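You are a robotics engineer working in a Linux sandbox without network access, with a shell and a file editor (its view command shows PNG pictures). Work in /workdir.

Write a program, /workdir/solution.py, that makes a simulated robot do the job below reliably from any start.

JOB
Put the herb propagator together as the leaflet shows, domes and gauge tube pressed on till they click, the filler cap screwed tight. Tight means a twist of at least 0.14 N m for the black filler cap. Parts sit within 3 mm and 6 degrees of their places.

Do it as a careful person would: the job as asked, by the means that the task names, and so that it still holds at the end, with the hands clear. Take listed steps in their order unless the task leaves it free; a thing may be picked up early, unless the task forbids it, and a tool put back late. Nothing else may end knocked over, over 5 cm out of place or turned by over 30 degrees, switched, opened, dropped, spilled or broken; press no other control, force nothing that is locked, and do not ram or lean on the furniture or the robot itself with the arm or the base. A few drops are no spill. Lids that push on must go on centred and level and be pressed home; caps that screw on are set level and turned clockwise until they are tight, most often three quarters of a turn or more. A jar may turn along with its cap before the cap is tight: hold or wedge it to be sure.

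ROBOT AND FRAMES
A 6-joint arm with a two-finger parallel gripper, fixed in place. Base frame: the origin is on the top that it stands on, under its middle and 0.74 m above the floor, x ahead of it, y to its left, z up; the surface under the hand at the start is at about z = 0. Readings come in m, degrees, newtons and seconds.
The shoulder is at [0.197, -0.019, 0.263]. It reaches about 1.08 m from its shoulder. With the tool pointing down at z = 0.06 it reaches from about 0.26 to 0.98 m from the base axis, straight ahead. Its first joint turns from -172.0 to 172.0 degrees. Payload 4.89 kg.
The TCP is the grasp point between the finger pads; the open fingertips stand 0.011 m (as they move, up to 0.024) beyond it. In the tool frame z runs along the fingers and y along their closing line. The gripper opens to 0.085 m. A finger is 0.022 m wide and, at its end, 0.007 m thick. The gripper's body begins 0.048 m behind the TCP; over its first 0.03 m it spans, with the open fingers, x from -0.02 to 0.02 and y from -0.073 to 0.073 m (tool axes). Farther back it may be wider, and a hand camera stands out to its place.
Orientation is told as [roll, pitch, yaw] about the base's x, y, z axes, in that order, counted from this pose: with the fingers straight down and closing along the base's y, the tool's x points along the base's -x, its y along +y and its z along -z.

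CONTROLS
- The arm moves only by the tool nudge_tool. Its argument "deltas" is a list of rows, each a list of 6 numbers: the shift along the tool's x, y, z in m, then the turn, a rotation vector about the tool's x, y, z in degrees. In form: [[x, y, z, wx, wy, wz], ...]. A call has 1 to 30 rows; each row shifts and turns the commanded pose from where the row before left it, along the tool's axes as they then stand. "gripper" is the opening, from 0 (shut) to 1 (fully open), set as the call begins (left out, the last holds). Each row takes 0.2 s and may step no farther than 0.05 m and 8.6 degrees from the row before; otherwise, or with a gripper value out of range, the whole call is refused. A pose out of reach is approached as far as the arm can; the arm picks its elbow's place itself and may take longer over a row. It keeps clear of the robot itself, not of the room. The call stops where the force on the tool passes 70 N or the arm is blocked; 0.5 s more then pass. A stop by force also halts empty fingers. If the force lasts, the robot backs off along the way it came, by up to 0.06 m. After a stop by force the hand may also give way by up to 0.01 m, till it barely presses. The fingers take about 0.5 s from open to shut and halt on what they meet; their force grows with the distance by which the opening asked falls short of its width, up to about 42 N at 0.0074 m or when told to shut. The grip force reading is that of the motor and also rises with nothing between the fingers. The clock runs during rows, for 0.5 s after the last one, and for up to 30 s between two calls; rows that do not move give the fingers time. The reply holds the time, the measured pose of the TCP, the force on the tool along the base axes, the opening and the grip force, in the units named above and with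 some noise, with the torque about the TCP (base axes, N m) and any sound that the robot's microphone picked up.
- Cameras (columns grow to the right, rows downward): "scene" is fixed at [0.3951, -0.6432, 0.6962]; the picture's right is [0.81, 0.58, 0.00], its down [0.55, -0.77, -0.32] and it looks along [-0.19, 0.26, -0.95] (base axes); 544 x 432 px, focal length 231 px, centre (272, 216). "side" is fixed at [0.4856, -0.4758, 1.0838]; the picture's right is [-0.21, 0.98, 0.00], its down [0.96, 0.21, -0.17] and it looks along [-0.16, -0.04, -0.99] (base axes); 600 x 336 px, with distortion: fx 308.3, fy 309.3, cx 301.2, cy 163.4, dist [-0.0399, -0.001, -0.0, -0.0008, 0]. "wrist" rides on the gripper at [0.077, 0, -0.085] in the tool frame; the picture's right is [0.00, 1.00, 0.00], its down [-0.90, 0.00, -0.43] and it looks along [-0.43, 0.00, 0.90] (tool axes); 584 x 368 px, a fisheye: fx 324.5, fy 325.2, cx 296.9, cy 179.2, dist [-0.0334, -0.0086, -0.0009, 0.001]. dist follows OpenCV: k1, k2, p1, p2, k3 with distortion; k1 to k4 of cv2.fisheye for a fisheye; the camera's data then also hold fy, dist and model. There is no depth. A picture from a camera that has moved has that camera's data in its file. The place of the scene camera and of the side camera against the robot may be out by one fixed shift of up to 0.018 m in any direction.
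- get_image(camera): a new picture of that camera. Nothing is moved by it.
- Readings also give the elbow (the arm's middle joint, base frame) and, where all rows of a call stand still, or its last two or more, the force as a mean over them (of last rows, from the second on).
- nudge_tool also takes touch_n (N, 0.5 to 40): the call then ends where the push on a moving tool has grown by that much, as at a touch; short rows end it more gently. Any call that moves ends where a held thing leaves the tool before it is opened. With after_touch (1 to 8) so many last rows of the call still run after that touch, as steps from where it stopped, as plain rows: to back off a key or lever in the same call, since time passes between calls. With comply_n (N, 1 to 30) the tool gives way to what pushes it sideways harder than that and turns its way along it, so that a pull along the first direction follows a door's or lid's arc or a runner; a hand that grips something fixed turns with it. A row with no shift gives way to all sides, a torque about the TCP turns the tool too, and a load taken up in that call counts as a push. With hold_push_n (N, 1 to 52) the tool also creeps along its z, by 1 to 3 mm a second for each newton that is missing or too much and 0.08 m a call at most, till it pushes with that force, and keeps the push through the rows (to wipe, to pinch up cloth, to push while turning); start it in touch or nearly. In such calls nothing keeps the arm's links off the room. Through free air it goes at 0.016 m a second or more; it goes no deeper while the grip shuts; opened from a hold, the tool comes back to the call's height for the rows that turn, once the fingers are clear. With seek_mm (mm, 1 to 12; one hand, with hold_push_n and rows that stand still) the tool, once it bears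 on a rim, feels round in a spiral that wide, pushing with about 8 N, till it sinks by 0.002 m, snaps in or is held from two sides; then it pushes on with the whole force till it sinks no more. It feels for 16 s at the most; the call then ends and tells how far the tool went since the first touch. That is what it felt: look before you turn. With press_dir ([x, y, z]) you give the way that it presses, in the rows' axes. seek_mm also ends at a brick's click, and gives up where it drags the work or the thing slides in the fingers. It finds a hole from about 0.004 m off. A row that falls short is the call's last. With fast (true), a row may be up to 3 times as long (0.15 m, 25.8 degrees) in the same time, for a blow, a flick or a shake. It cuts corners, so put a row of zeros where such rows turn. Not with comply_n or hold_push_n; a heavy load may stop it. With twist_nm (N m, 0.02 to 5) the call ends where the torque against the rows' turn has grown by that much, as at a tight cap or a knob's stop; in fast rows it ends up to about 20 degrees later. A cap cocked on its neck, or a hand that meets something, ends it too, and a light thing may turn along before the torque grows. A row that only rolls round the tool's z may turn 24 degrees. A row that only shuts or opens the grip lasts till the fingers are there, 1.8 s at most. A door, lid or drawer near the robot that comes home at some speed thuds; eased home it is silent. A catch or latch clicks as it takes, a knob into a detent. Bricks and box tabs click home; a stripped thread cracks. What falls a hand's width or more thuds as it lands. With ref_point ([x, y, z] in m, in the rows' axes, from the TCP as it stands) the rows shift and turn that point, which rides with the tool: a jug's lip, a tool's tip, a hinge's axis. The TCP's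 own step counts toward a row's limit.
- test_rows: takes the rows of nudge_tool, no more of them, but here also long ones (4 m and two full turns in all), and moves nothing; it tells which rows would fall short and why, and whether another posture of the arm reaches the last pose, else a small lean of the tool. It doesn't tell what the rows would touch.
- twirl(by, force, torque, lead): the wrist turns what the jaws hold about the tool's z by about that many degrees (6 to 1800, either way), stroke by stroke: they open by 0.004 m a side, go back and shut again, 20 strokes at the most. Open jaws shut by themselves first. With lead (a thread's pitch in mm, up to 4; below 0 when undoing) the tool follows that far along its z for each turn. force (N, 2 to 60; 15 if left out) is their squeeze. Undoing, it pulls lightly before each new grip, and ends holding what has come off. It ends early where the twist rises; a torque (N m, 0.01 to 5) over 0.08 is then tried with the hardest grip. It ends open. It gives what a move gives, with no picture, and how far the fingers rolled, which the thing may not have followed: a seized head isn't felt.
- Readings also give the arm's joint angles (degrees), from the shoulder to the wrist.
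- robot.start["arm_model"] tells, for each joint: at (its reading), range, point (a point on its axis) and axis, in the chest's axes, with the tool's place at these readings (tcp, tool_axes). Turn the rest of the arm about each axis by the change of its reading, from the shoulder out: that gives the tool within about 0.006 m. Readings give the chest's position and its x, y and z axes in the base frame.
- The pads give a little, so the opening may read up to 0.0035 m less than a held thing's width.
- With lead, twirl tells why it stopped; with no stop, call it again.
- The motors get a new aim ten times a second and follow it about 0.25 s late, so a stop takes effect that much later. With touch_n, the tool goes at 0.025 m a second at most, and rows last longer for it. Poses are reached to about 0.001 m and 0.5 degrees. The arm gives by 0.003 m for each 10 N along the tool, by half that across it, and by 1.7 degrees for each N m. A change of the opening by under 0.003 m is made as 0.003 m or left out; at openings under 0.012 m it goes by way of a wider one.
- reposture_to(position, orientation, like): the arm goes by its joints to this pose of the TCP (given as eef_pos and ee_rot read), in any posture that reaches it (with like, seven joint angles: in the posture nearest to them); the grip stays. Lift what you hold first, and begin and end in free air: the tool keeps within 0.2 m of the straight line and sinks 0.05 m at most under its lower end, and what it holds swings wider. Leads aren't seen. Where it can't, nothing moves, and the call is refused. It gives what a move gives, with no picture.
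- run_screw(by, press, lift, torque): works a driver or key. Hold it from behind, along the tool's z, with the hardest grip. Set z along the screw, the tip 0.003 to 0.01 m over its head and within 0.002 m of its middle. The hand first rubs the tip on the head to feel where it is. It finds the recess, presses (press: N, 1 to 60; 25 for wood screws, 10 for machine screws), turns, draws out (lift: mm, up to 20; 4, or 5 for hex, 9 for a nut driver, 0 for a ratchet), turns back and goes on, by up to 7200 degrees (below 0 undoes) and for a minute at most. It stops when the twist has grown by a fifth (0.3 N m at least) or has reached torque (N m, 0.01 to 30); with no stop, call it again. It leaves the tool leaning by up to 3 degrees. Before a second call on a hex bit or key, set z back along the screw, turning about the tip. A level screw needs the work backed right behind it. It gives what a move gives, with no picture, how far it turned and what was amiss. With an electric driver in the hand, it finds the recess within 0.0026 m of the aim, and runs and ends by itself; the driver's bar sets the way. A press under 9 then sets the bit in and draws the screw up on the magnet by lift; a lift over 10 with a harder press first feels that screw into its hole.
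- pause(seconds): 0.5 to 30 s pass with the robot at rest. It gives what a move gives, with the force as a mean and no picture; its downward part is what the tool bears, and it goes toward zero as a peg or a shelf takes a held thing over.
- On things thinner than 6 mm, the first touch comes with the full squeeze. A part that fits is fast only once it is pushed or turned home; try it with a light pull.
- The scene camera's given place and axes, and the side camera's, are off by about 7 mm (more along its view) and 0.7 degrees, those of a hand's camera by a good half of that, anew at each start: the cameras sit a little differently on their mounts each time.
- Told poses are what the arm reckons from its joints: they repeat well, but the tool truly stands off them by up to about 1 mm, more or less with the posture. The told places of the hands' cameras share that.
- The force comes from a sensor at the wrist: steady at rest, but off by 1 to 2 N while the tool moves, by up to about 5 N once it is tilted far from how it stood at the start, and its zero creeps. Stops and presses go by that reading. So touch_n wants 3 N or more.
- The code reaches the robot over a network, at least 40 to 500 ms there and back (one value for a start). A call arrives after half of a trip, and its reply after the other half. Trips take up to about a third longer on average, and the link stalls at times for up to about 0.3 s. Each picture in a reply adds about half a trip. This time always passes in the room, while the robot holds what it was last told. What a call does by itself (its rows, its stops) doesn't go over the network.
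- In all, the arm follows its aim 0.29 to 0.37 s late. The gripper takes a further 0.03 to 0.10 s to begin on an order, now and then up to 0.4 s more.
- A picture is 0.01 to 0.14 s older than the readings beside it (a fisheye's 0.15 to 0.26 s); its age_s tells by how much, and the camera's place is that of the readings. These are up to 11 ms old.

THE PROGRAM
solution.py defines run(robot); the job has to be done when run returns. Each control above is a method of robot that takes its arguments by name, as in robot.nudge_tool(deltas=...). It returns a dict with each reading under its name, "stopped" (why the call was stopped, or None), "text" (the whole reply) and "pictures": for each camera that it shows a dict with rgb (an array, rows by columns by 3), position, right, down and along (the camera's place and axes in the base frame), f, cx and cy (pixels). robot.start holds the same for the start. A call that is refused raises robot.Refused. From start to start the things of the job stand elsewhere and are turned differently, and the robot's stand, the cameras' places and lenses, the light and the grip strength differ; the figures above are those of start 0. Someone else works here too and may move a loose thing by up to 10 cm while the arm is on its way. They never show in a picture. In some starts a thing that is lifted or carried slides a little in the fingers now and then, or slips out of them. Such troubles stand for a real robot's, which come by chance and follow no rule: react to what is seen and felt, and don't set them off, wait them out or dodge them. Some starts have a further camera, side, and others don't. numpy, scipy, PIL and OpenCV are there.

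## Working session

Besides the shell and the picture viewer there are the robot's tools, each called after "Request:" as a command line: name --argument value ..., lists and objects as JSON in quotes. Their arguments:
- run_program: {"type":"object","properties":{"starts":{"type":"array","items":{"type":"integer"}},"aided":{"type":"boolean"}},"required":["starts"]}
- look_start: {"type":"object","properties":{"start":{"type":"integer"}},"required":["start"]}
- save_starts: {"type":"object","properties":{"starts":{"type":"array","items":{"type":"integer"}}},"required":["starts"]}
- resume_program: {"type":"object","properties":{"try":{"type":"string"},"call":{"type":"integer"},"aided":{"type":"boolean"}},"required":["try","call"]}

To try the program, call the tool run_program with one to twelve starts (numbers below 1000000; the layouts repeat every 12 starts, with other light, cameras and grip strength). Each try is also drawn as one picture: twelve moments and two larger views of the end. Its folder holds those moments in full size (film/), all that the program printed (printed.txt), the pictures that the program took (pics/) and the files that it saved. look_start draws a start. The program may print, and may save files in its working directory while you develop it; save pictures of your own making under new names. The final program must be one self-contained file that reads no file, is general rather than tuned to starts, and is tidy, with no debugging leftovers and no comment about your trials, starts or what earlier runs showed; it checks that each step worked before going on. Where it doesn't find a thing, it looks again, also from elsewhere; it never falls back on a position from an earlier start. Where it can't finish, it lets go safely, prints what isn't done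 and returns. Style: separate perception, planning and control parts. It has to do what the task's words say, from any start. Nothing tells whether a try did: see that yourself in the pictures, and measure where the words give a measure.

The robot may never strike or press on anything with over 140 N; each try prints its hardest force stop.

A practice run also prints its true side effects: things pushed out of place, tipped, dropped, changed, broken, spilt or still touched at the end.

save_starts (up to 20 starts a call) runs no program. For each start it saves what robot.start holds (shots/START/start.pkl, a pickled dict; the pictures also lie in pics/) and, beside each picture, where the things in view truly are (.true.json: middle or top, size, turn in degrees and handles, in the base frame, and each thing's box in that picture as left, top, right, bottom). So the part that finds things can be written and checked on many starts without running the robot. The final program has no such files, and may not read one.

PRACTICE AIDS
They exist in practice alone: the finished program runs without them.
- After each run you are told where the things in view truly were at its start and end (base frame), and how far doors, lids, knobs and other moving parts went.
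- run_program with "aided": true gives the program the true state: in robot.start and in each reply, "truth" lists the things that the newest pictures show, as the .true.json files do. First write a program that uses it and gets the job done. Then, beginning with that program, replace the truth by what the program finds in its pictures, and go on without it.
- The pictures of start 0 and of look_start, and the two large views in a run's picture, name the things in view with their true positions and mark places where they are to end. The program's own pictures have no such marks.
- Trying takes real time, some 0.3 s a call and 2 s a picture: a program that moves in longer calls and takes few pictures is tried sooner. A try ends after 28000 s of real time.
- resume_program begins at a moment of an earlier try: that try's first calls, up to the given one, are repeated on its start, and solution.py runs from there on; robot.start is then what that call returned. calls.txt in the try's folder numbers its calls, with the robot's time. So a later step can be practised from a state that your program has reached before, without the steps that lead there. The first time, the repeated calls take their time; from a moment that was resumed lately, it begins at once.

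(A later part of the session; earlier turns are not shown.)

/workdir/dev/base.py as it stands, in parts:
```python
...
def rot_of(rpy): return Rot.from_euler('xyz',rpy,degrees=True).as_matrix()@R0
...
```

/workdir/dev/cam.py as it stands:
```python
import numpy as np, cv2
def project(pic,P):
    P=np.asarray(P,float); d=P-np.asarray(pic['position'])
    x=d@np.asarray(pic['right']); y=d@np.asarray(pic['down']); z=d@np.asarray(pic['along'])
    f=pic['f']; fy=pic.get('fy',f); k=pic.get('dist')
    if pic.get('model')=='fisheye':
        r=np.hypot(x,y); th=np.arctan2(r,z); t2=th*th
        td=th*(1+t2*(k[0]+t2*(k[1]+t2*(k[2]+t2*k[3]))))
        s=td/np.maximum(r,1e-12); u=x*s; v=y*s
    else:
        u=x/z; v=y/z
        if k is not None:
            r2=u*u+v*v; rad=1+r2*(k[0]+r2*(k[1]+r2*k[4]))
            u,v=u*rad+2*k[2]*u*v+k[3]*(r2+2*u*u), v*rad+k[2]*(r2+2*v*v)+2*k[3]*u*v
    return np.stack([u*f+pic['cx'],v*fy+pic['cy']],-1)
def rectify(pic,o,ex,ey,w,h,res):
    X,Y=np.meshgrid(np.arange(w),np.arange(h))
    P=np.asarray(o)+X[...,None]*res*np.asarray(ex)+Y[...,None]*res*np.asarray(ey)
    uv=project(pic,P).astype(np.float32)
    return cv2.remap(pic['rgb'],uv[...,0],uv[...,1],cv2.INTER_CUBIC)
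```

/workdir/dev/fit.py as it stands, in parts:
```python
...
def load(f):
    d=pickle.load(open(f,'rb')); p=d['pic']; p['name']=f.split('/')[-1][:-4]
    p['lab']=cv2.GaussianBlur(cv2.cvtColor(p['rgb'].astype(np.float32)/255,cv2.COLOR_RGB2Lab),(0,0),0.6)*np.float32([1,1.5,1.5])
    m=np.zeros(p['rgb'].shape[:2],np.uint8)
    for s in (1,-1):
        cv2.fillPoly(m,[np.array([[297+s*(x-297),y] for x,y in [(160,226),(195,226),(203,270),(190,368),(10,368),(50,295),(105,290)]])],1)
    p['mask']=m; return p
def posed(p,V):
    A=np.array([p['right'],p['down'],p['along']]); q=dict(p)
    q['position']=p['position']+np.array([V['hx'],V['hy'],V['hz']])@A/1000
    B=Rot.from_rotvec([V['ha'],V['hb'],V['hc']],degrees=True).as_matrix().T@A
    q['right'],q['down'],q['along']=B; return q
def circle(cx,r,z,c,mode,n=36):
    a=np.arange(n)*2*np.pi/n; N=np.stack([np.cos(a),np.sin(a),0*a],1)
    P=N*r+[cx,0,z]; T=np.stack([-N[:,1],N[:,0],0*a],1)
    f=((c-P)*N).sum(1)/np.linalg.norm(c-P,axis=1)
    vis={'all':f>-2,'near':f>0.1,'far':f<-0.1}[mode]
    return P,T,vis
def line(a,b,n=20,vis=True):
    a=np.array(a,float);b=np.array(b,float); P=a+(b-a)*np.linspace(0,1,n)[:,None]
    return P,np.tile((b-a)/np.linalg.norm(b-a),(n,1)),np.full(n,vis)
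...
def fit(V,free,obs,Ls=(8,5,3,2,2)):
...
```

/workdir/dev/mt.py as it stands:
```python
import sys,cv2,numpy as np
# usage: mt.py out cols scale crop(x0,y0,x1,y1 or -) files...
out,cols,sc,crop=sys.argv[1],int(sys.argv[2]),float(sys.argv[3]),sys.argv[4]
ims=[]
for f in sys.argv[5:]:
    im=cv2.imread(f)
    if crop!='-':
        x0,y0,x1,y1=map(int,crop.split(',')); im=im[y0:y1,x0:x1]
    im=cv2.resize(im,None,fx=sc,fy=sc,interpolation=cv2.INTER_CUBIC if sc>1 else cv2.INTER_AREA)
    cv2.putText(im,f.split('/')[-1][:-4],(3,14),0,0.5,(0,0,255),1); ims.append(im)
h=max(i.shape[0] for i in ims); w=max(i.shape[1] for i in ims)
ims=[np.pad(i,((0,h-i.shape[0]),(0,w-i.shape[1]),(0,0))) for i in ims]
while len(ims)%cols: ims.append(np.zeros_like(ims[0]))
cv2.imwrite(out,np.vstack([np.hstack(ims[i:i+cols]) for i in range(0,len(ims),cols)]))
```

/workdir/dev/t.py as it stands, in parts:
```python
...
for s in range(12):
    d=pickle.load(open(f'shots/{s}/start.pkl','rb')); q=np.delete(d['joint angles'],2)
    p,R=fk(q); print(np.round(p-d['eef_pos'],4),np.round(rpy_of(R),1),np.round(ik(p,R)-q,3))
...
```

Request:
run_program --starts '[7]'

```text
start 7: the program ran to its end; ended at 64 s after 52 calls; force stops 0; side effects: none; picture: runs/005_start7/film.png
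truly, at the start (base frame, m): green herb trough middle [0.259, -0.523, 0.035], turned 91.0 degrees; felt wick bar middle [0.053, -0.847, 0.009], turned -61.0 degrees; red float middle [0.2, -0.296, 0.034], turned -106.0 degrees; cream pot deck middle [0.14, -0.52, 0.01], turned 90.0 degrees; orange basil pot middle [0.368, -0.585, 0.033], turned 84.0 degrees; yellow thyme pot middle [0.168, -0.86, 0.033], turned 111.0 degrees; blue mint pot middle [0.418, -0.852, 0.033], turned -3.0 degrees; clear dome middle [0.293, -0.247, 0.031], turned -136.0 degrees; clear dome middle [0.185, -0.171, 0.031], turned 118.0 degrees; clear dome middle [0.437, -0.393, 0.031], turned -146.0 degrees; clear gauge tube middle [0.524, -0.408, 0.013], turned -104.0 degrees; black filler cap middle [0.109, -0.306, 0.008], turned 169.0 degrees; herb propagator leaflet middle [-0.048, -0.51, 0.133], turned 96.0 degrees
truly, at the end (base frame, m): green herb trough middle [0.259, -0.523, 0.035], turned 91.0 degrees; felt wick bar middle [0.053, -0.847, 0.009], turned -61.0 degrees; red float middle [0.2, -0.296, 0.034], turned -106.0 degrees; cream pot deck middle [0.14, -0.52, 0.01], turned 90.0 degrees; orange basil pot middle [0.368, -0.585, 0.033], turned 84.0 degrees; yellow thyme pot middle [0.168, -0.86, 0.033], turned 111.0 degrees; blue mint pot middle [0.418, -0.852, 0.033], turned -3.0 degrees; clear dome middle [0.293, -0.247, 0.031], turned -136.0 degrees; clear dome middle [0.185, -0.171, 0.031], turned 118.0 degrees; clear dome middle [0.437, -0.393, 0.031], turned -146.0 degrees; clear gauge tube middle [0.524, -0.408, 0.013], turned -104.0 degrees; black filler cap middle [0.109, -0.306, 0.008], turned 169.0 degrees
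 126. 106. -17.] would fall short: row 1 (row 1: the arm would meet the robot's body; short by 0.066 m and 8.0 degrees; no clear posture reaches the last pose from here; it does with the tool turned by [24.0, 18.0, 0.0] degrees about the base axes)
[0.162, -0.142, 0.03] 45 180 [-77.  23. 145. 126. 106. 164.] would fall short: row 1 (row 1: the arm would meet the robot's body; short by 0.033 m and 14.0 degrees; no clear posture reaches the last pose from here; it does with the tool turned by [24.0, 18.0, 0.0] degrees about the base axes)
[0.195, -0.145, 0.06] 0 0 None would fall short: row 1 (row 1: the arm would meet the robot's body; short by 0.082 m and 3.0 degrees; no clear posture reaches the last pose from here; it does with the tool turned by [-21.0, 22.0, 0.0] degrees about the base axes)
[0.195, -0.145, 0.06] 0 180 None would fall short: row 1 (row 1: the arm would meet the robot's body; short by 0.082 m and 39.0 degrees; no clear posture reaches the last pose from here; it does with the tool turned by [-20.0, 22.0, 0.0] degrees about the base axes)
[0.195, -0.145, 0.06] 15 0 [-78.   0. 161. 149.  98. -30.] would fall short: row 1 (row 1: the arm would meet the robot's body; short by 0.018 m and 1.0 degrees; no clear posture reaches the last pose from here; it does with the tool turned by [1.0, 15.0, 3.0] degrees about the base axes)
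[0.195, -0.145, 0.06] 15 180 [-78.   0. 161. 149.  98. 150.] would fall short: row 1 (row 1: the arm would meet the robot's body; short by 0.015 m and 7.0 degrees; no clear posture reaches the last pose from here; it does with the tool turned by [1.0, 15.0, 3.0] degrees about the base axes)
[0.195, -0.145, 0.06] 30 0 [-72.   9. 151. 132. 102. -22.] would fall short: row 1 (row 1: the arm would meet the robot's body; short by 0.008 m and 1.0 degrees; no clear posture reaches the last pose from here; it does with the tool turned by [-9.0, 9.0, 7.0] degrees about the base axes)
[0.195, -0.145, 0.06] 30 180 [-72.   9. 151. 132. 102. 158.] would fall short: row 1 (row 1: the arm would meet the robot's body; short by 0.006 m and 3.0 degrees; no clear posture reaches the last pose from here; it does with the tool turned by [-14.0, -1.0, 5.0] degrees about the base axes)
[0.195, -0.145, 0.06] 45 0 [-68.  18. 141. 117. 105. -15.] every row is in reach
[0.195, -0.145, 0.06] 45 180 [-68.  18. 141. 117. 105. 165.] every row is in reach
{'stopped': None, 'text': 'every row is in reach', 'every row is in reach': '', 'pictures': {}}
```

```bash
cd /workdir; R=runs/005_start7; cut -c1-260 $R/printed.txt | sed 's/would fall short: row 1 (row 1://; s/no clear posture reaches the last pose from here/NOPOST/' | head -17; python3 dev/mt.py dev/a.png 3 1 - $R/st?.png $R/hand0.png;  python3 dev/mt.py dev/b.png 3 2 170,0,450,200 $R/hand?.png
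```

```text
no ik [ 0.13742758 -0.80821136  0.32455547]
[0.229, -0.025, 0.03] 0 0 None  the arm would meet the robot's body; short by 0.142 m and 17.0 degrees; NOPOST; it does with the tool turned by [2.0, 15.0, 0.0] degrees about the base axe
[0.229, -0.025, 0.03] 0 180 None  the arm would meet the robot's body; short by 0.142 m and 43.0 degrees; NOPOST; it does with the tool turned by [-9.0, 12.0, 0.0] degrees about the base 
[0.229, -0.025, 0.03] 15 0 None  the arm would meet the robot's body; short by 0.085 m and 11.0 degrees; another posture of the arm reaches the last pose)
[0.229, -0.025, 0.03] 15 180 None  the arm would meet the robot's body; short by 0.087 m and 26.0 degrees; another posture of the arm reaches the last pose)
[0.229, -0.025, 0.03] 30 0 [-36.  15. 156. 144. 103. -24.] every row is in reach
[0.229, -0.025, 0.03] 30 180 [-36.  15. 156. 144. 103. 156.] every row is in reach
[0.229, -0.025, 0.03] 45 0 [-31.  23. 146. 127. 106. -17.] every row is in reach
[0.229, -0.025, 0.03] 45 180 [-31.  23. 146. 127. 106. 163.] every row is in reach
[0.162, -0.142, 0.03] 0 0 None  the arm would meet the robot's body; short by 0.121 m and 1.0 degrees; NOPOST)
[0.162, -0.142, 0.03] 0 180 None  the arm would meet the robot's body; short by 0.121 m and 54.0 degrees; NOPOST)
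[0.162, -0.142, 0.03] 15 0 None  the arm would meet the robot's body; short by 0.066 m and 3.0 degrees; NOPOST)
[0.162, -0.142, 0.03] 15 180 None  the arm would meet the robot's body; short by 0.055 m and 25.0 degrees; NOPOST)
[0.162, -0.142, 0.03] 30 0 [-81.  16. 156. 144. 103. -24.]  the arm would meet the robot's body; short by 0.066 m and 5.0 degrees; NOPOST)
[0.162, -0.142, 0.03] 30 180 [-81.  16. 156. 144. 103. 156.]  the arm would meet the robot's body; short by 0.04 m and 17.0 degrees; NOPOST)
[0.162, -0.142, 0.03] 45 0 [-77.  23. 145. 126. 106. -17.]  the arm would meet the robot's body; short by 0.066 m and 8.0 degrees; NOPOST; it does with the tool turned by [24.0, 18.0, 0.0
[0.162, -0.142, 0.03] 45 180 [-77.  23. 145. 126. 106. 164.]  the arm would meet the robot's body; short by 0.033 m and 14.0 degrees; NOPOST; it does with the tool turned by [24.0, 18.0, 
```

View /workdir/dev/a.png

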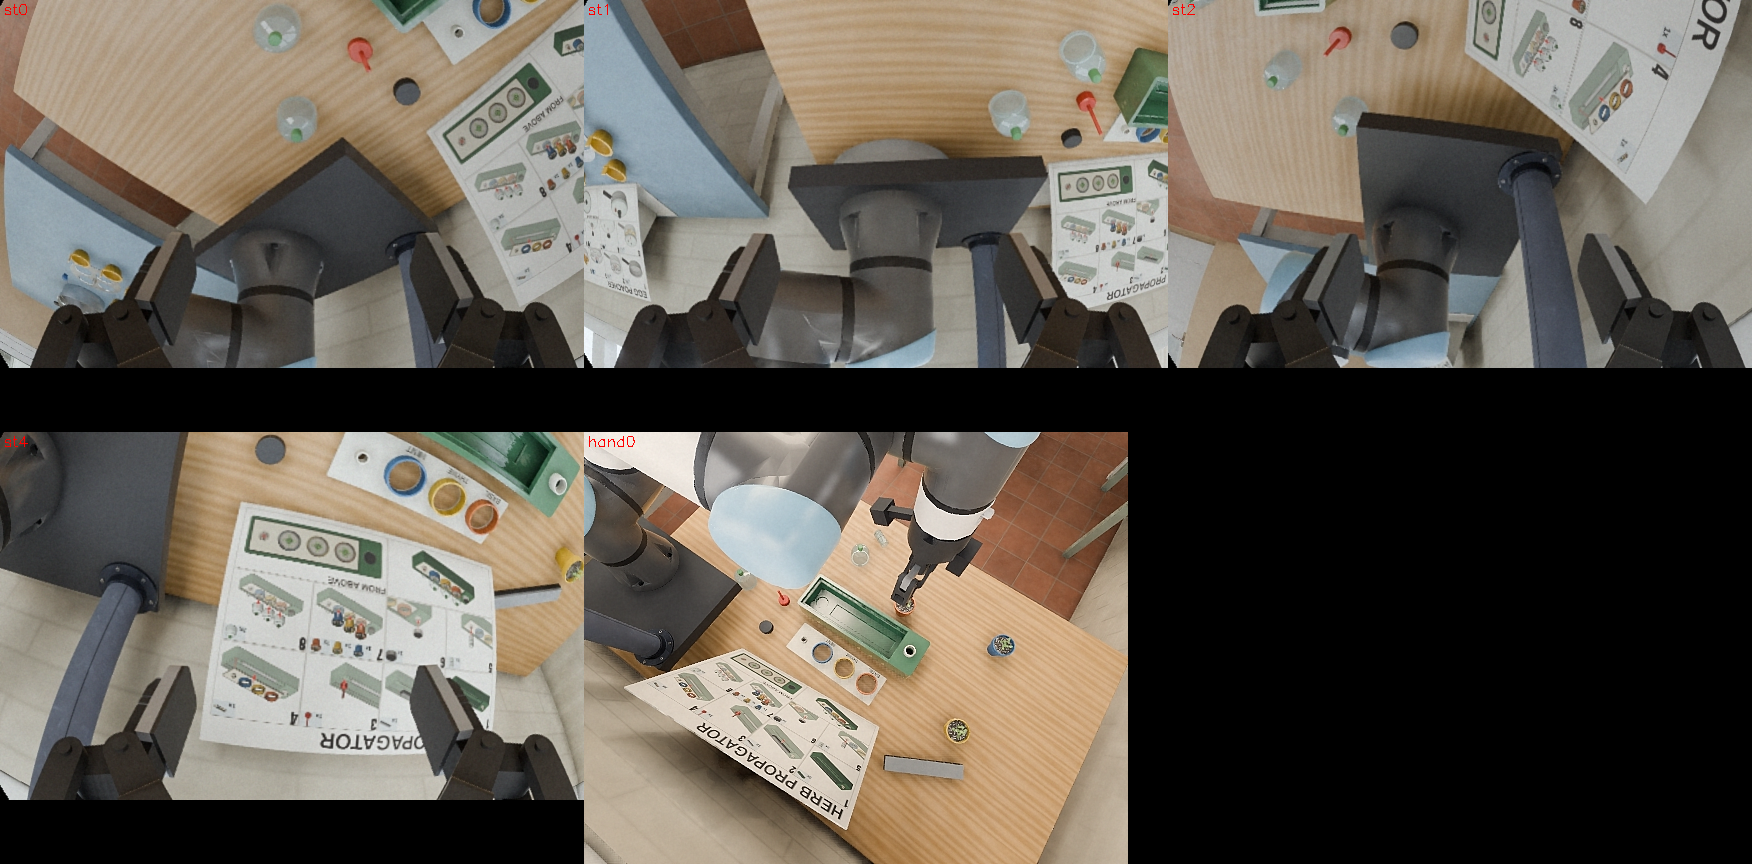

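View /workdir/dev/b.png

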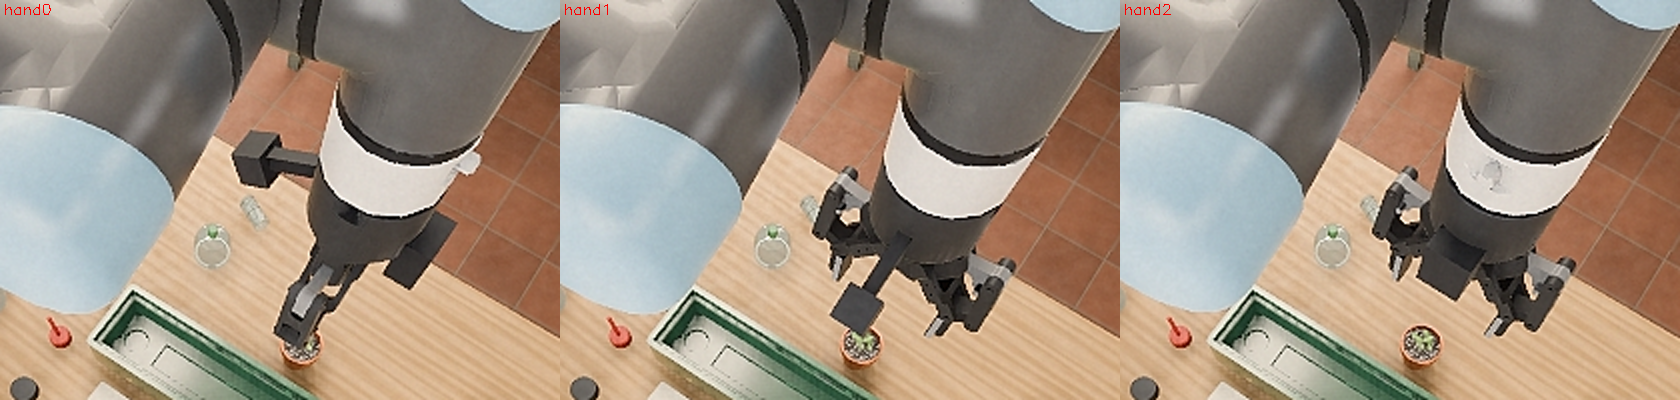

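```bash
cd /workdir; cat > dev/tri.py <<'E'
exec(open('dev/fit.py').read()); exec(open('dev/base.py').read().split('class A')[0])
V=pickle.load(open('dev/V7b.pkl','rb'))
D=lambda n: pickle.load(open(f'runs/005_start7/{n}.pkl','rb'))
def tri(obs,x0):
    r=least_squares(lambda x: np.concatenate([project(posed(D(n)['pic'],V),x)-uv for n,uv in obs]),x0); return r.x.round(3),np.abs(r.fun).max().round(1)
print('corner ++top',tri([('st1',(790-584,186)),('st0',(196,250))],[0.1,0.1,0.1]))
print('corner +-top',tri([('st1',(1047-584,175)),('st0',(349,150)),('st2',(1357-1168,127))],[0.1,-0.1,0.1]))
print('corner +-bot',tri([('st1',(1041-584,156)),('st0',(343,138)),('st2',(1362-1168,113))],[0.1,-0.1,0.1]))
print('corner --top',tri([('st4',(158,611-432)),('st2',(1566-1168,157))],[-0.1,-0.1,0.1]))
print('pole',tri([('st4',(122,588-432)),('st2',(1528-1168,173)),('st1',(983-584,243))],[-0.1,-0.1,0.1]))
print('leaf BR',tri([('st4',(241,503-432)),('st2',(1465-1168,52)),('st0',(427,130))],[0,-0.3,0]))
print('leaf TR',tri([('st4',(201,739-432)),('st2',(1646-1168,203)),('st0',(520,305))],[0,-0.3,0.2]))
def tool(obs):
    def f(x):
        return np.concatenate([project(D(n)['pic'],np.array(D(n)['d']['eef_pos'])+rot_of(D(n)['d']['ee_rot'])@x)-uv for n,uv in obs])
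    r=least_squares(f,[0,0,-0.1]); return r.x.round(3),np.abs(r.fun).max().round(1)
print('cube',tool([('hand0',(297.5,79)),('hand1',(319,154))]))
print('plate',tool([('hand0',(380,126)),('hand2',(336,134))]))
E
python3 dev/tri.py
```

```text
corner ++top (array([0.146, 0.128, 0.092]), np.float64(5.4))
corner +-top (array([ 0.151, -0.216,  0.1  ]), np.float64(3.3))
corner +-bot (array([ 0.151, -0.214,  0.071]), np.float64(0.9))
corner --top (array([-0.124, -0.21 ,  0.099]), np.float64(2.7))
pole (array([-0.082, -0.167,  0.106]), np.float64(3.8))
leaf BR (array([ 0.027, -0.29 ,  0.006]), np.float64(1.6))
leaf TR (array([-0.122, -0.307,  0.266]), np.float64(0.7))Traceback (most recent call last):
  File "/workdir/dev/tri.py", line 17, in <module>
    print('cube',tool([('hand0',(297.5,79)),('hand1',(319,154))]))
                 ~~~~^^^^^^^^^^^^^^^^^^^^^^^^^^^^^^^^^^^^^^^^^^^^
  File "/workdir/dev/tri.py", line 16, in tool
    r=least_squares(f,[0,0,-0.1]); return r.x.round(3),np.abs(r.fun).max().round(1)
    return func(*args, **kwargs)
    vector_fun = VectorFunction(
        fun_wrapped,
    ...<6 lines>...
        workers=workers
    )
    self._update_fun()
    ~~~~~~~~~~~~~~~~^^
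    self.f = self.fun_wrapped(xp_copy(self.x))
             ~~~~~~~~~~~~~~~~^^^^^^^^^^^^^^^^^
    return np.atleast_1d(self.fun(x))
                         ~~~~~~~~^^^
    return self.f(x, *self.args, **self.kwargs)
           ~~~~~~^^^^^^^^^^^^^^^^^^^^^^^^^^^^^^
  File "/workdir/dev/tri.py", line 15, in f
    return np.concatenate([project(D(n)['pic'],np.array(D(n)['d']['eef_pos'])+rot_of(D(n)['d']['ee_rot'])@x)-uv for n,uv in obs])
                                                        ~~~~~~~~~^^^^^^^^^^^
KeyError: 'eef_pos'
```

```bash
cd /workdir; python3 - <<'E'
s=open('dev/tri.py').read()
s=s.replace("np.array(D(n)['d']['eef_pos'])+rot_of(D(n)['d']['ee_rot'])@x","np.array([0.3,-0.6,0.3])+rot_of([0,0,{'0':-90,'1':0,'2':180}[n[-1]]])@x")
s=s[:s.index("print('corner ++")]+s[s.index('def tool'):]
s+="""
print('plate tipA',tool([('hand0',(457/2+170,227/2)),('hand2',((1482-1120)/2+170,256/2))]))
ims=[]
for st in range(12):
    p=pickle.load(open(f'shots/{st}/start.pkl','rb'))['pictures']['side']
    im=rectify(p,[-0.3,0.35,0.1],[1,0,0],[0,-1,0],300,350,0.002).copy()
    cv2.rectangle(im,(int((0.3-0.124)/0.002),int((0.35-0.13)/0.002)),(int(0.45/0.002),int((0.35+0.215)/0.002)),(255,0,255),1); ims.append(im)
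cv2.imwrite('dev/a.png',np.vstack([np.hstack(ims[:6]),np.hstack(ims[6:])])[:,:,::-1])
"""
exec(s)
E
```

```text
cube (array([ 0.083, -0.003, -0.091]), np.float64(1.0))
plate (array([-0.043,  0.003, -0.086]), np.float64(1.1))
plate tipA (array([-0.049,  0.015, -0.113]), np.float64(5.8))
```

View /workdir/dev/a.png

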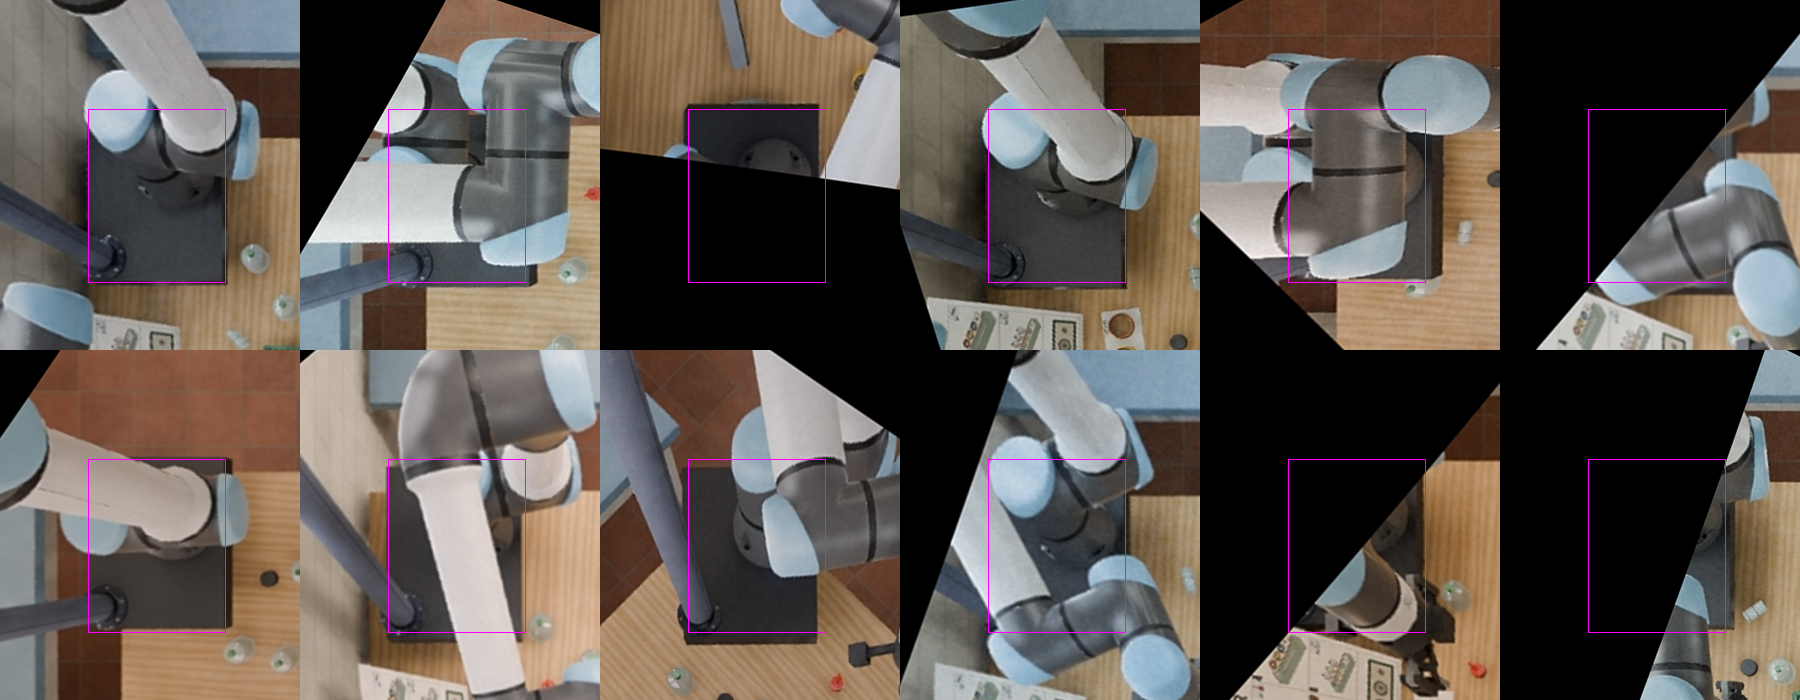

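Request:
save_starts --starts '[12,13,14,15,16,17,18,19,20,21,22,23,24,26,27,29,30,31,32,33]'

```text
shots/12: start.pkl, pics/000_scene.true.json, pics/000_wrist.true.json, pics/000_side.true.json
shots/13: start.pkl, pics/000_scene.true.json, pics/000_wrist.true.json, pics/000_side.true.json
shots/14: start.pkl, pics/000_scene.true.json, pics/000_wrist.true.json, pics/000_side.true.json
shots/15: start.pkl, pics/000_scene.true.json, pics/000_wrist.true.json, pics/000_side.true.json
start 16: the simulator could not run this start; take another
shots/17: start.pkl, pics/000_scene.true.json, pics/000_wrist.true.json, pics/000_side.true.json
shots/18: start.pkl, pics/000_scene.true.json, pics/000_wrist.true.json, pics/000_side.true.json
shots/19: start.pkl, pics/000_scene.true.json, pics/000_wrist.true.json, pics/000_side.true.json
shots/20: start.pkl, pics/000_scene.true.json, pics/000_wrist.true.json, pics/000_side.true.json
shots/21: start.pkl, pics/000_scene.true.json, pics/000_wrist.true.json, pics/000_side.true.json
shots/22: start.pkl, pics/000_scene.true.json, pics/000_wrist.true.json, pics/000_side.true.json
shots/23: start.pkl, pics/000_scene.true.json, pics/000_wrist.true.json, pics/000_side.true.json
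shots/24: start.pkl, pics/000_scene.true.json, pics/000_wrist.true.json, pics/000_side.true.json
shots/26: start.pkl, pics/000_scene.true.json, pics/000_wrist.true.json, pics/000_side.true.json
shots/27: start.pkl, pics/000_scene.true.json, pics/000_wrist.true.json, pics/000_side.true.json
shots/29: start.pkl, pics/000_scene.true.json, pics/000_wrist.true.json, pics/000_side.true.json
shots/30: start.pkl, pics/000_scene.true.json, pics/000_wrist.true.json, pics/000_side.true.json
shots/31: start.pkl, pics/000_scene.true.json, pics/000_wrist.true.json, pics/000_side.true.json
shots/32: start.pkl, pics/000_scene.true.json, pics/000_wrist.true.json, pics/000_side.true.json
shots/33: start.pkl, pics/000_scene.true.json, pics/000_wrist.true.json, pics/000_side.true.json
```

```bash
cd /workdir; cat > dev/col.py <<'E'
import sys; sys.path.insert(0,'dev')
from cam import *; import pickle,glob,json,os
from collections import defaultdict
S=defaultdict(list)
def feat(rgb):
    l=np.log(cv2.GaussianBlur(rgb.astype(np.float32),(0,0),0.7)+8)
    return np.stack([l[...,0]-l[...,1],l[...,1]-l[...,2],l.mean(2)],-1)
W=[]
for s in sorted(map(int,os.listdir('shots'))):
    if not os.path.exists(f'shots/{s}/start.pkl'): continue
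    d=pickle.load(open(f'shots/{s}/start.pkl','rb'))
    for cam in ['wrist']:
        p=d['pictures'][cam]; F=feat(p['rgb'])
        m=(F[...,0]>0.08)&(F[...,0]<0.32)&(F[...,1]>0.13)&(F[...,1]>F[...,0]*0.8)&(F[...,2]>4.6)
        w=np.median(F[m],0); W.append(w); G=F-w
        S['wood'].append(G[m][::200])
        for t in json.load(open(f'shots/{s}/pics/000_{cam}.true.json'))['things']:
            n=t['name']; c=np.array(t['centre']); a=np.radians(t['yaw']); ex=np.array([np.cos(a),np.sin(a),0]); ey=np.array([-ex[1],ex[0],0]); c0=c*[1,1,0]
            b=t['box']; 
            if b[3]>235 and (b[0]<200 or b[2]>400): continue
            sub=G[max(b[1],0):b[3],max(b[0],0):b[2]].reshape(-1,3)
            def at(P):
                uv=project(p,np.array(P)).round().astype(int); ok=(uv[:,0]>=0)&(uv[:,0]<584)&(uv[:,1]>=0)&(uv[:,1]<368); return G[uv[ok,1],uv[ok,0]]
            g=np.array([[x,y,0] for x in np.linspace(-1,1,9) for y in np.linspace(-1,1,9)])
            if 'pot' in n and 'deck' not in n or 'float' in n or 'dome' in n: S[n].append(sub[np.hypot(sub[:,0],sub[:,1])>0.1][::3])
            elif 'tube' in n or 'cap' in n: S[n].append(at(c+g*0.005))
            elif 'wick' in n: S[n].append(at(c0+[0,0,0.018]+g[:,:1]*ex*0.08+g[:,1:2]*ey*0.008))
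            elif 'deck' in n: S[n].append(at(c0+[0,0,0.006]+0.105*ex+g[:,:1]*ex*0.02+g[:,1:2]*ey*0.03))
            elif 'trough' in n: S[n].append(at(c0+[0,0,0.056]+g[:,:1]*ex*0.168+g[:,1:2]*ey*0.048))
W=np.array(W); print(W.min(0),W.mean(0),W.max(0))
im=np.full((800,1600,3),255,np.uint8)
C={'wood':(150,190,220),'green herb trough':(0,120,0),'felt wick bar':(128,128,128),'red float':(0,0,255),'cream pot deck':(255,0,255),'orange basil pot':(0,110,255),'yellow thyme pot':(0,220,220),'blue mint pot':(255,60,0),'clear dome':(255,255,0),'clear gauge tube':(150,0,100),'black filler cap':(0,0,0)}
for v in np.arange(-2,2,0.2):
    for o in (0,800):
        x=int(400+v*330); cv2.line(im,(o+x,0),(o+x,800),(220,220,220)); cv2.putText(im,'%.1f'%v,(o+x,795),0,0.4,0)
    y=int(400-v*330); cv2.line(im,(0,y),(1600,y),(220,220,220)); cv2.putText(im,'%.1f'%v,(0,y),0,0.4,0)
for k in list(C)[1:]+['wood']:
    X=np.concatenate(S[k]); X=X[np.random.permutation(len(X))[:2500]]; print(k,len(X),np.percentile(X,[5,50,95],axis=0).round(2).tolist())
    for x in X:
        cv2.circle(im,(int(400+x[0]*330),int(400-x[1]*330)),1,C[k],-1)
        cv2.circle(im,(int(1200+x[1]*330),int(400-(x[2]+0.5)*330)),1,C[k],-1)
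cv2.imwrite('dev/a.png',im)
E
python3 dev/col.py
```

```text
Traceback (most recent call last):
  File "/workdir/dev/col.py", line 19, in <module>
    b=t['box'];
      ~^^^^^^^
KeyError: 'box'
```

View /workdir/dev/a.png

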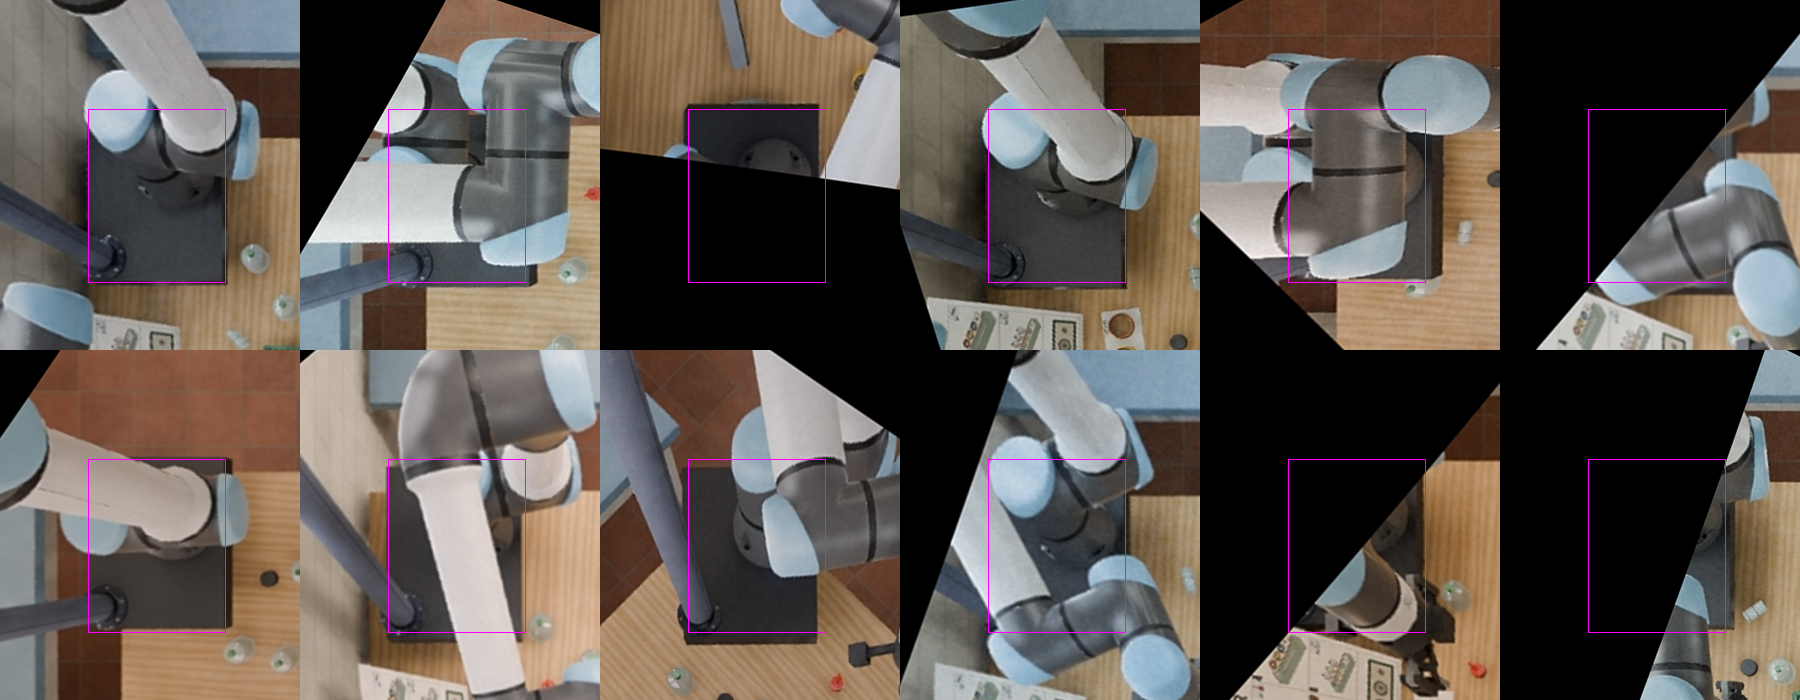

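```bash
cd /workdir; sed -i "s/b=t\['box'\]; /b=t.get('box') or [*(project(p,c)-20).astype(int),*(project(p,c)+20).astype(int)]/" dev/col.py; python3 dev/col.py; head -c 600 shots/0/pics/000_wrist.true.json
```

```text
[0.12560558 0.18113208 4.8192697 ] [0.17381401 0.26016587 4.9995375 ] [0.24959993 0.37075543 5.143282  ]
green herb trough 882 [[-0.75, -0.22, -1.21], [-0.52, -0.04, -0.47], [-0.18, 0.06, 0.15]]
felt wick bar 770 [[-0.22, -0.33, -0.09], [-0.2, -0.29, 0.04], [-0.15, -0.21, 0.13]]
red float 2500 [[-0.64, -0.21, -1.26], [0.1, -0.0, -0.6], [0.58, 0.26, 0.15]]
cream pot deck 1053 [[-0.2, -0.31, -0.06], [-0.16, -0.22, 0.29], [-0.13, -0.17, 0.39]]
orange basil pot 2500 [[-0.28, -0.21, -0.83], [0.03, 0.0, -0.38], [0.4, 0.56, -0.03]]
yellow thyme pot 2500 [[-0.18, -0.2, -0.98], [0.05, 0.07, -0.39], [0.3, 0.66, 0.01]]
blue mint pot 2500 [[-0.55, -0.5, -0.81], [-0.11, -0.06, -0.49], [0.23, 0.14, 0.02]]
clear dome 2500 [[-0.57, -0.26, -1.16], [-0.11, -0.07, -0.37], [0.26, 0.16, 0.2]]
clear gauge tube 1377 [[-0.25, -0.29, -0.17], [-0.21, -0.23, 0.11], [-0.14, -0.15, 0.28]]
black filler cap 1355 [[-0.22, -0.32, -0.88], [-0.19, -0.26, -0.61], [-0.15, -0.23, -0.37]]
wood 2500 [[-0.04, -0.07, -0.29], [0.0, 0.0, -0.0], [0.05, 0.12, 0.1]]
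{"time_s": 0.0, "things": [{"name": "green herb trough", "centre": [0.265, -0.516, 0.035], "size": [0.35, 0.105, 0.07], "yaw": 87.0, "tilt": 0, "foot_top_z": [0.0, 0.07], "box": [165, 149, 426, 239]}, {"name": "felt wick bar", "centre": [0.228, -0.814, 0.009], "size": [0.19, 0.034, 0.018], "yaw": 167.0, "tilt": 0, "foot_top_z": [0.0, 0.019], "box": [97, 106, 125, 222]}, {"name": "red float", "centre": [0.124, -0.383, 0.034], "size": [0.03, 0.03, 0.068], "yaw": 24.0, "tilt": 0, "foot_top_z": [0.0, 0.068], "box": [382, 82, 411, 107]}, {"name": "cream pot deck", "centre": [0.117, -0.559, 0.01], "
```

View /workdir/dev/a.png

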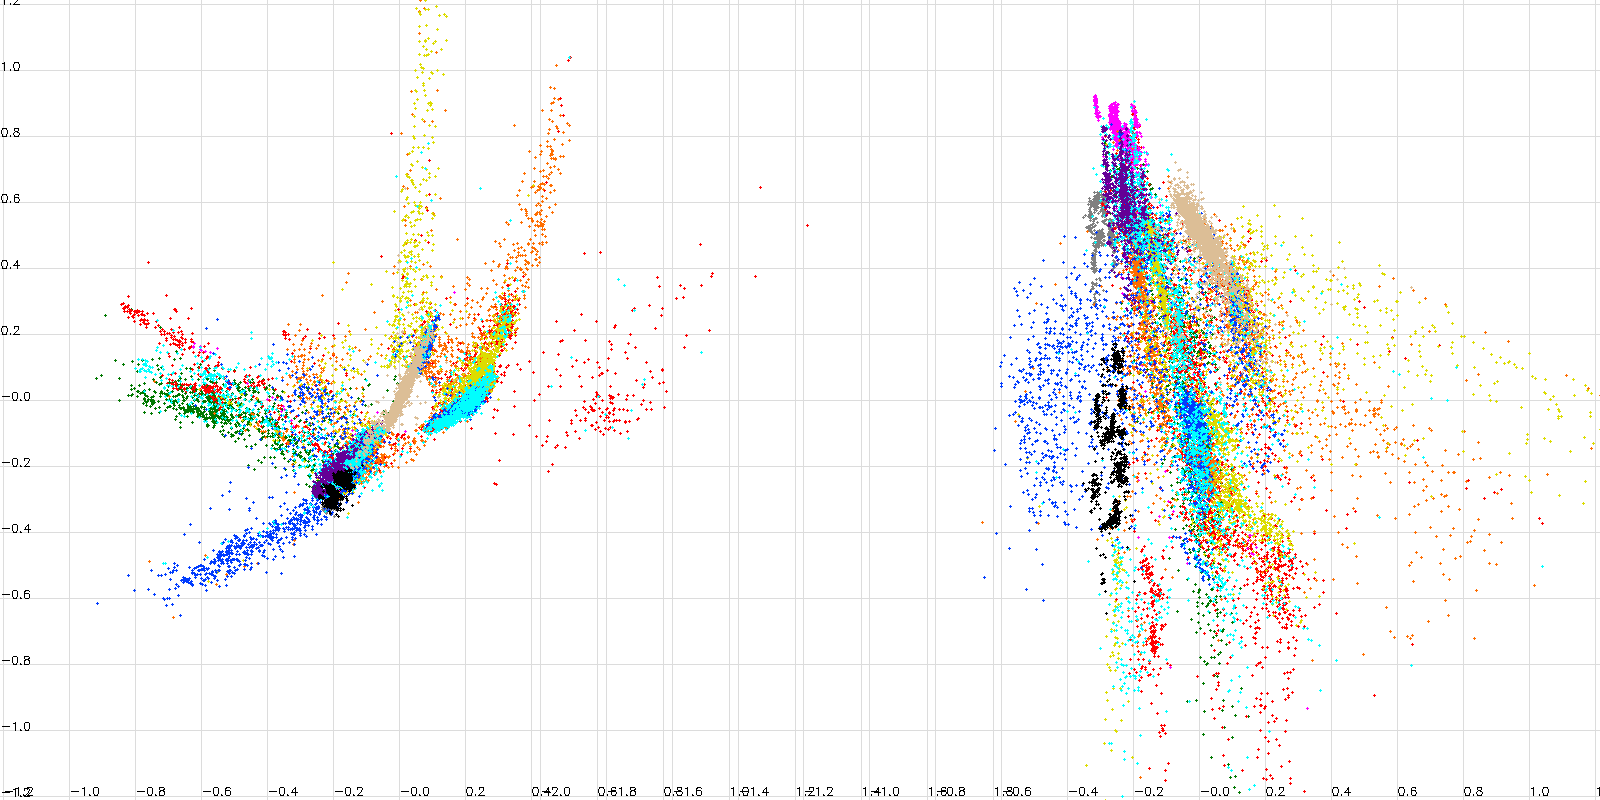

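```bash
cd /workdir; cat > dev/cls.py <<'E'
import sys; sys.path.insert(0,'dev')
from cam import *; import pickle,glob,json,os
WOOD, PALE, DARK, GREEN, BLUE, YELLOW, ORANGE, RED, OTHER, HIDDEN = range(10)
HUES = {WOOD: ((0.135, 0.18), (0.27, 0.48)), PALE: ((0.0, 0.0), (0.05, 0.07)), GREEN: ((-0.12, 0.09), (-0.65, 0.4)),
        BLUE: ((-0.15, -0.12), (-0.6, -0.35)), YELLOW: ((0.16, 0.44), (0.28, 1.6)), ORANGE: ((0.34, 0.27), (0.7, 1.3)),
        RED: ((0.5, 0.12), (1.4, 0.7))}
def classify(rgb):
    log = np.log(cv2.GaussianBlur(rgb.astype(np.float32), (0, 0), 0.7) + 8)
    hue, light = log[..., :2] - log[..., 1:], log.mean(2)
    u, v = hue[..., 0], hue[..., 1]
    woody = (u > 0.08) & (u < 0.32) & (v > 0.13) & (v > 0.9 * u) & (light > 4.6)
    wood, level = np.median(hue[woody], 0), np.median(light[woody])
    white = 0.5*(wood - (0.18, 0.25))
    for r in (0.09,0.05):
        near = (np.linalg.norm(hue - white, axis=2) < r) & (light > level - 0.2)
        white = (hue[near].sum(0) + 200 * white) / (near.sum() + 200)
    gain=np.hypot(0.18,0.25)/np.linalg.norm(wood-white)
    print(wood.round(2),white.round(2),round(gain,2),round(level,2))
    hue = (hue - white)*np.clip(gain,0.85,1.25)
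    gaps = []
    for a, b in np.array(list(HUES.values()),np.float32):
        t = np.clip((hue - a) @ (b - a) / ((b - a) @ (b - a)), 0, 1)
        gaps.append(np.linalg.norm(hue - a - t[..., None] * (b - a), axis=2))
    label = np.array(list(HUES), np.uint8)[np.argmin(gaps, 0)]
    label[(label == PALE) & (light < level - 0.3)] = DARK
    label[(label == WOOD) & (light < level - 0.9)] = DARK
    return label
PAL=np.array([[150,190,220],[255,255,255],[30,30,30],[0,150,0],[255,60,0],[0,255,255],[0,110,255],[0,0,220],[128,0,128],[90,90,90]],np.uint8)
if __name__=='__main__':
    ims=[]
    for s in (0,1,2,3,7,10,14,18,21,23,27,31):
        d=pickle.load(open(f'shots/{s}/start.pkl','rb')); ims.append(PAL[classify(d['pictures']['wrist']['rgb'])])
    cv2.imwrite('dev/a.png',np.vstack([np.hstack(ims[i:i+3]) for i in range(0,12,3)]))
E
python3 dev/cls.py
```

```text
[0.14 0.25] [-0.03  0.01] 1.06 5.03
[0.13 0.22] [-0.02  0.02] 1.24 5.1
[0.2  0.24] [0.02 0.03] 1.11 4.94
[0.19 0.35] [0.   0.05] 0.86 4.91
[0.13 0.18] [-0.02  0.02] 1.45 5.11
[0.18 0.3 ] [0.   0.05] 1.0 5.01
[0.14 0.19] [0.03 0.04] 1.57 4.98
[0.14 0.25] [-0.01  0.04] 1.21 5.01
[0.18 0.2 ] [0.05 0.02] 1.36 5.05
[0.19 0.3 ] [0.01 0.05] 1.0 4.87
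[0.21 0.3 ] [0.04 0.05] 1.04 5.08
[0.19 0.28] [0.03 0.05] 1.11 4.98
```

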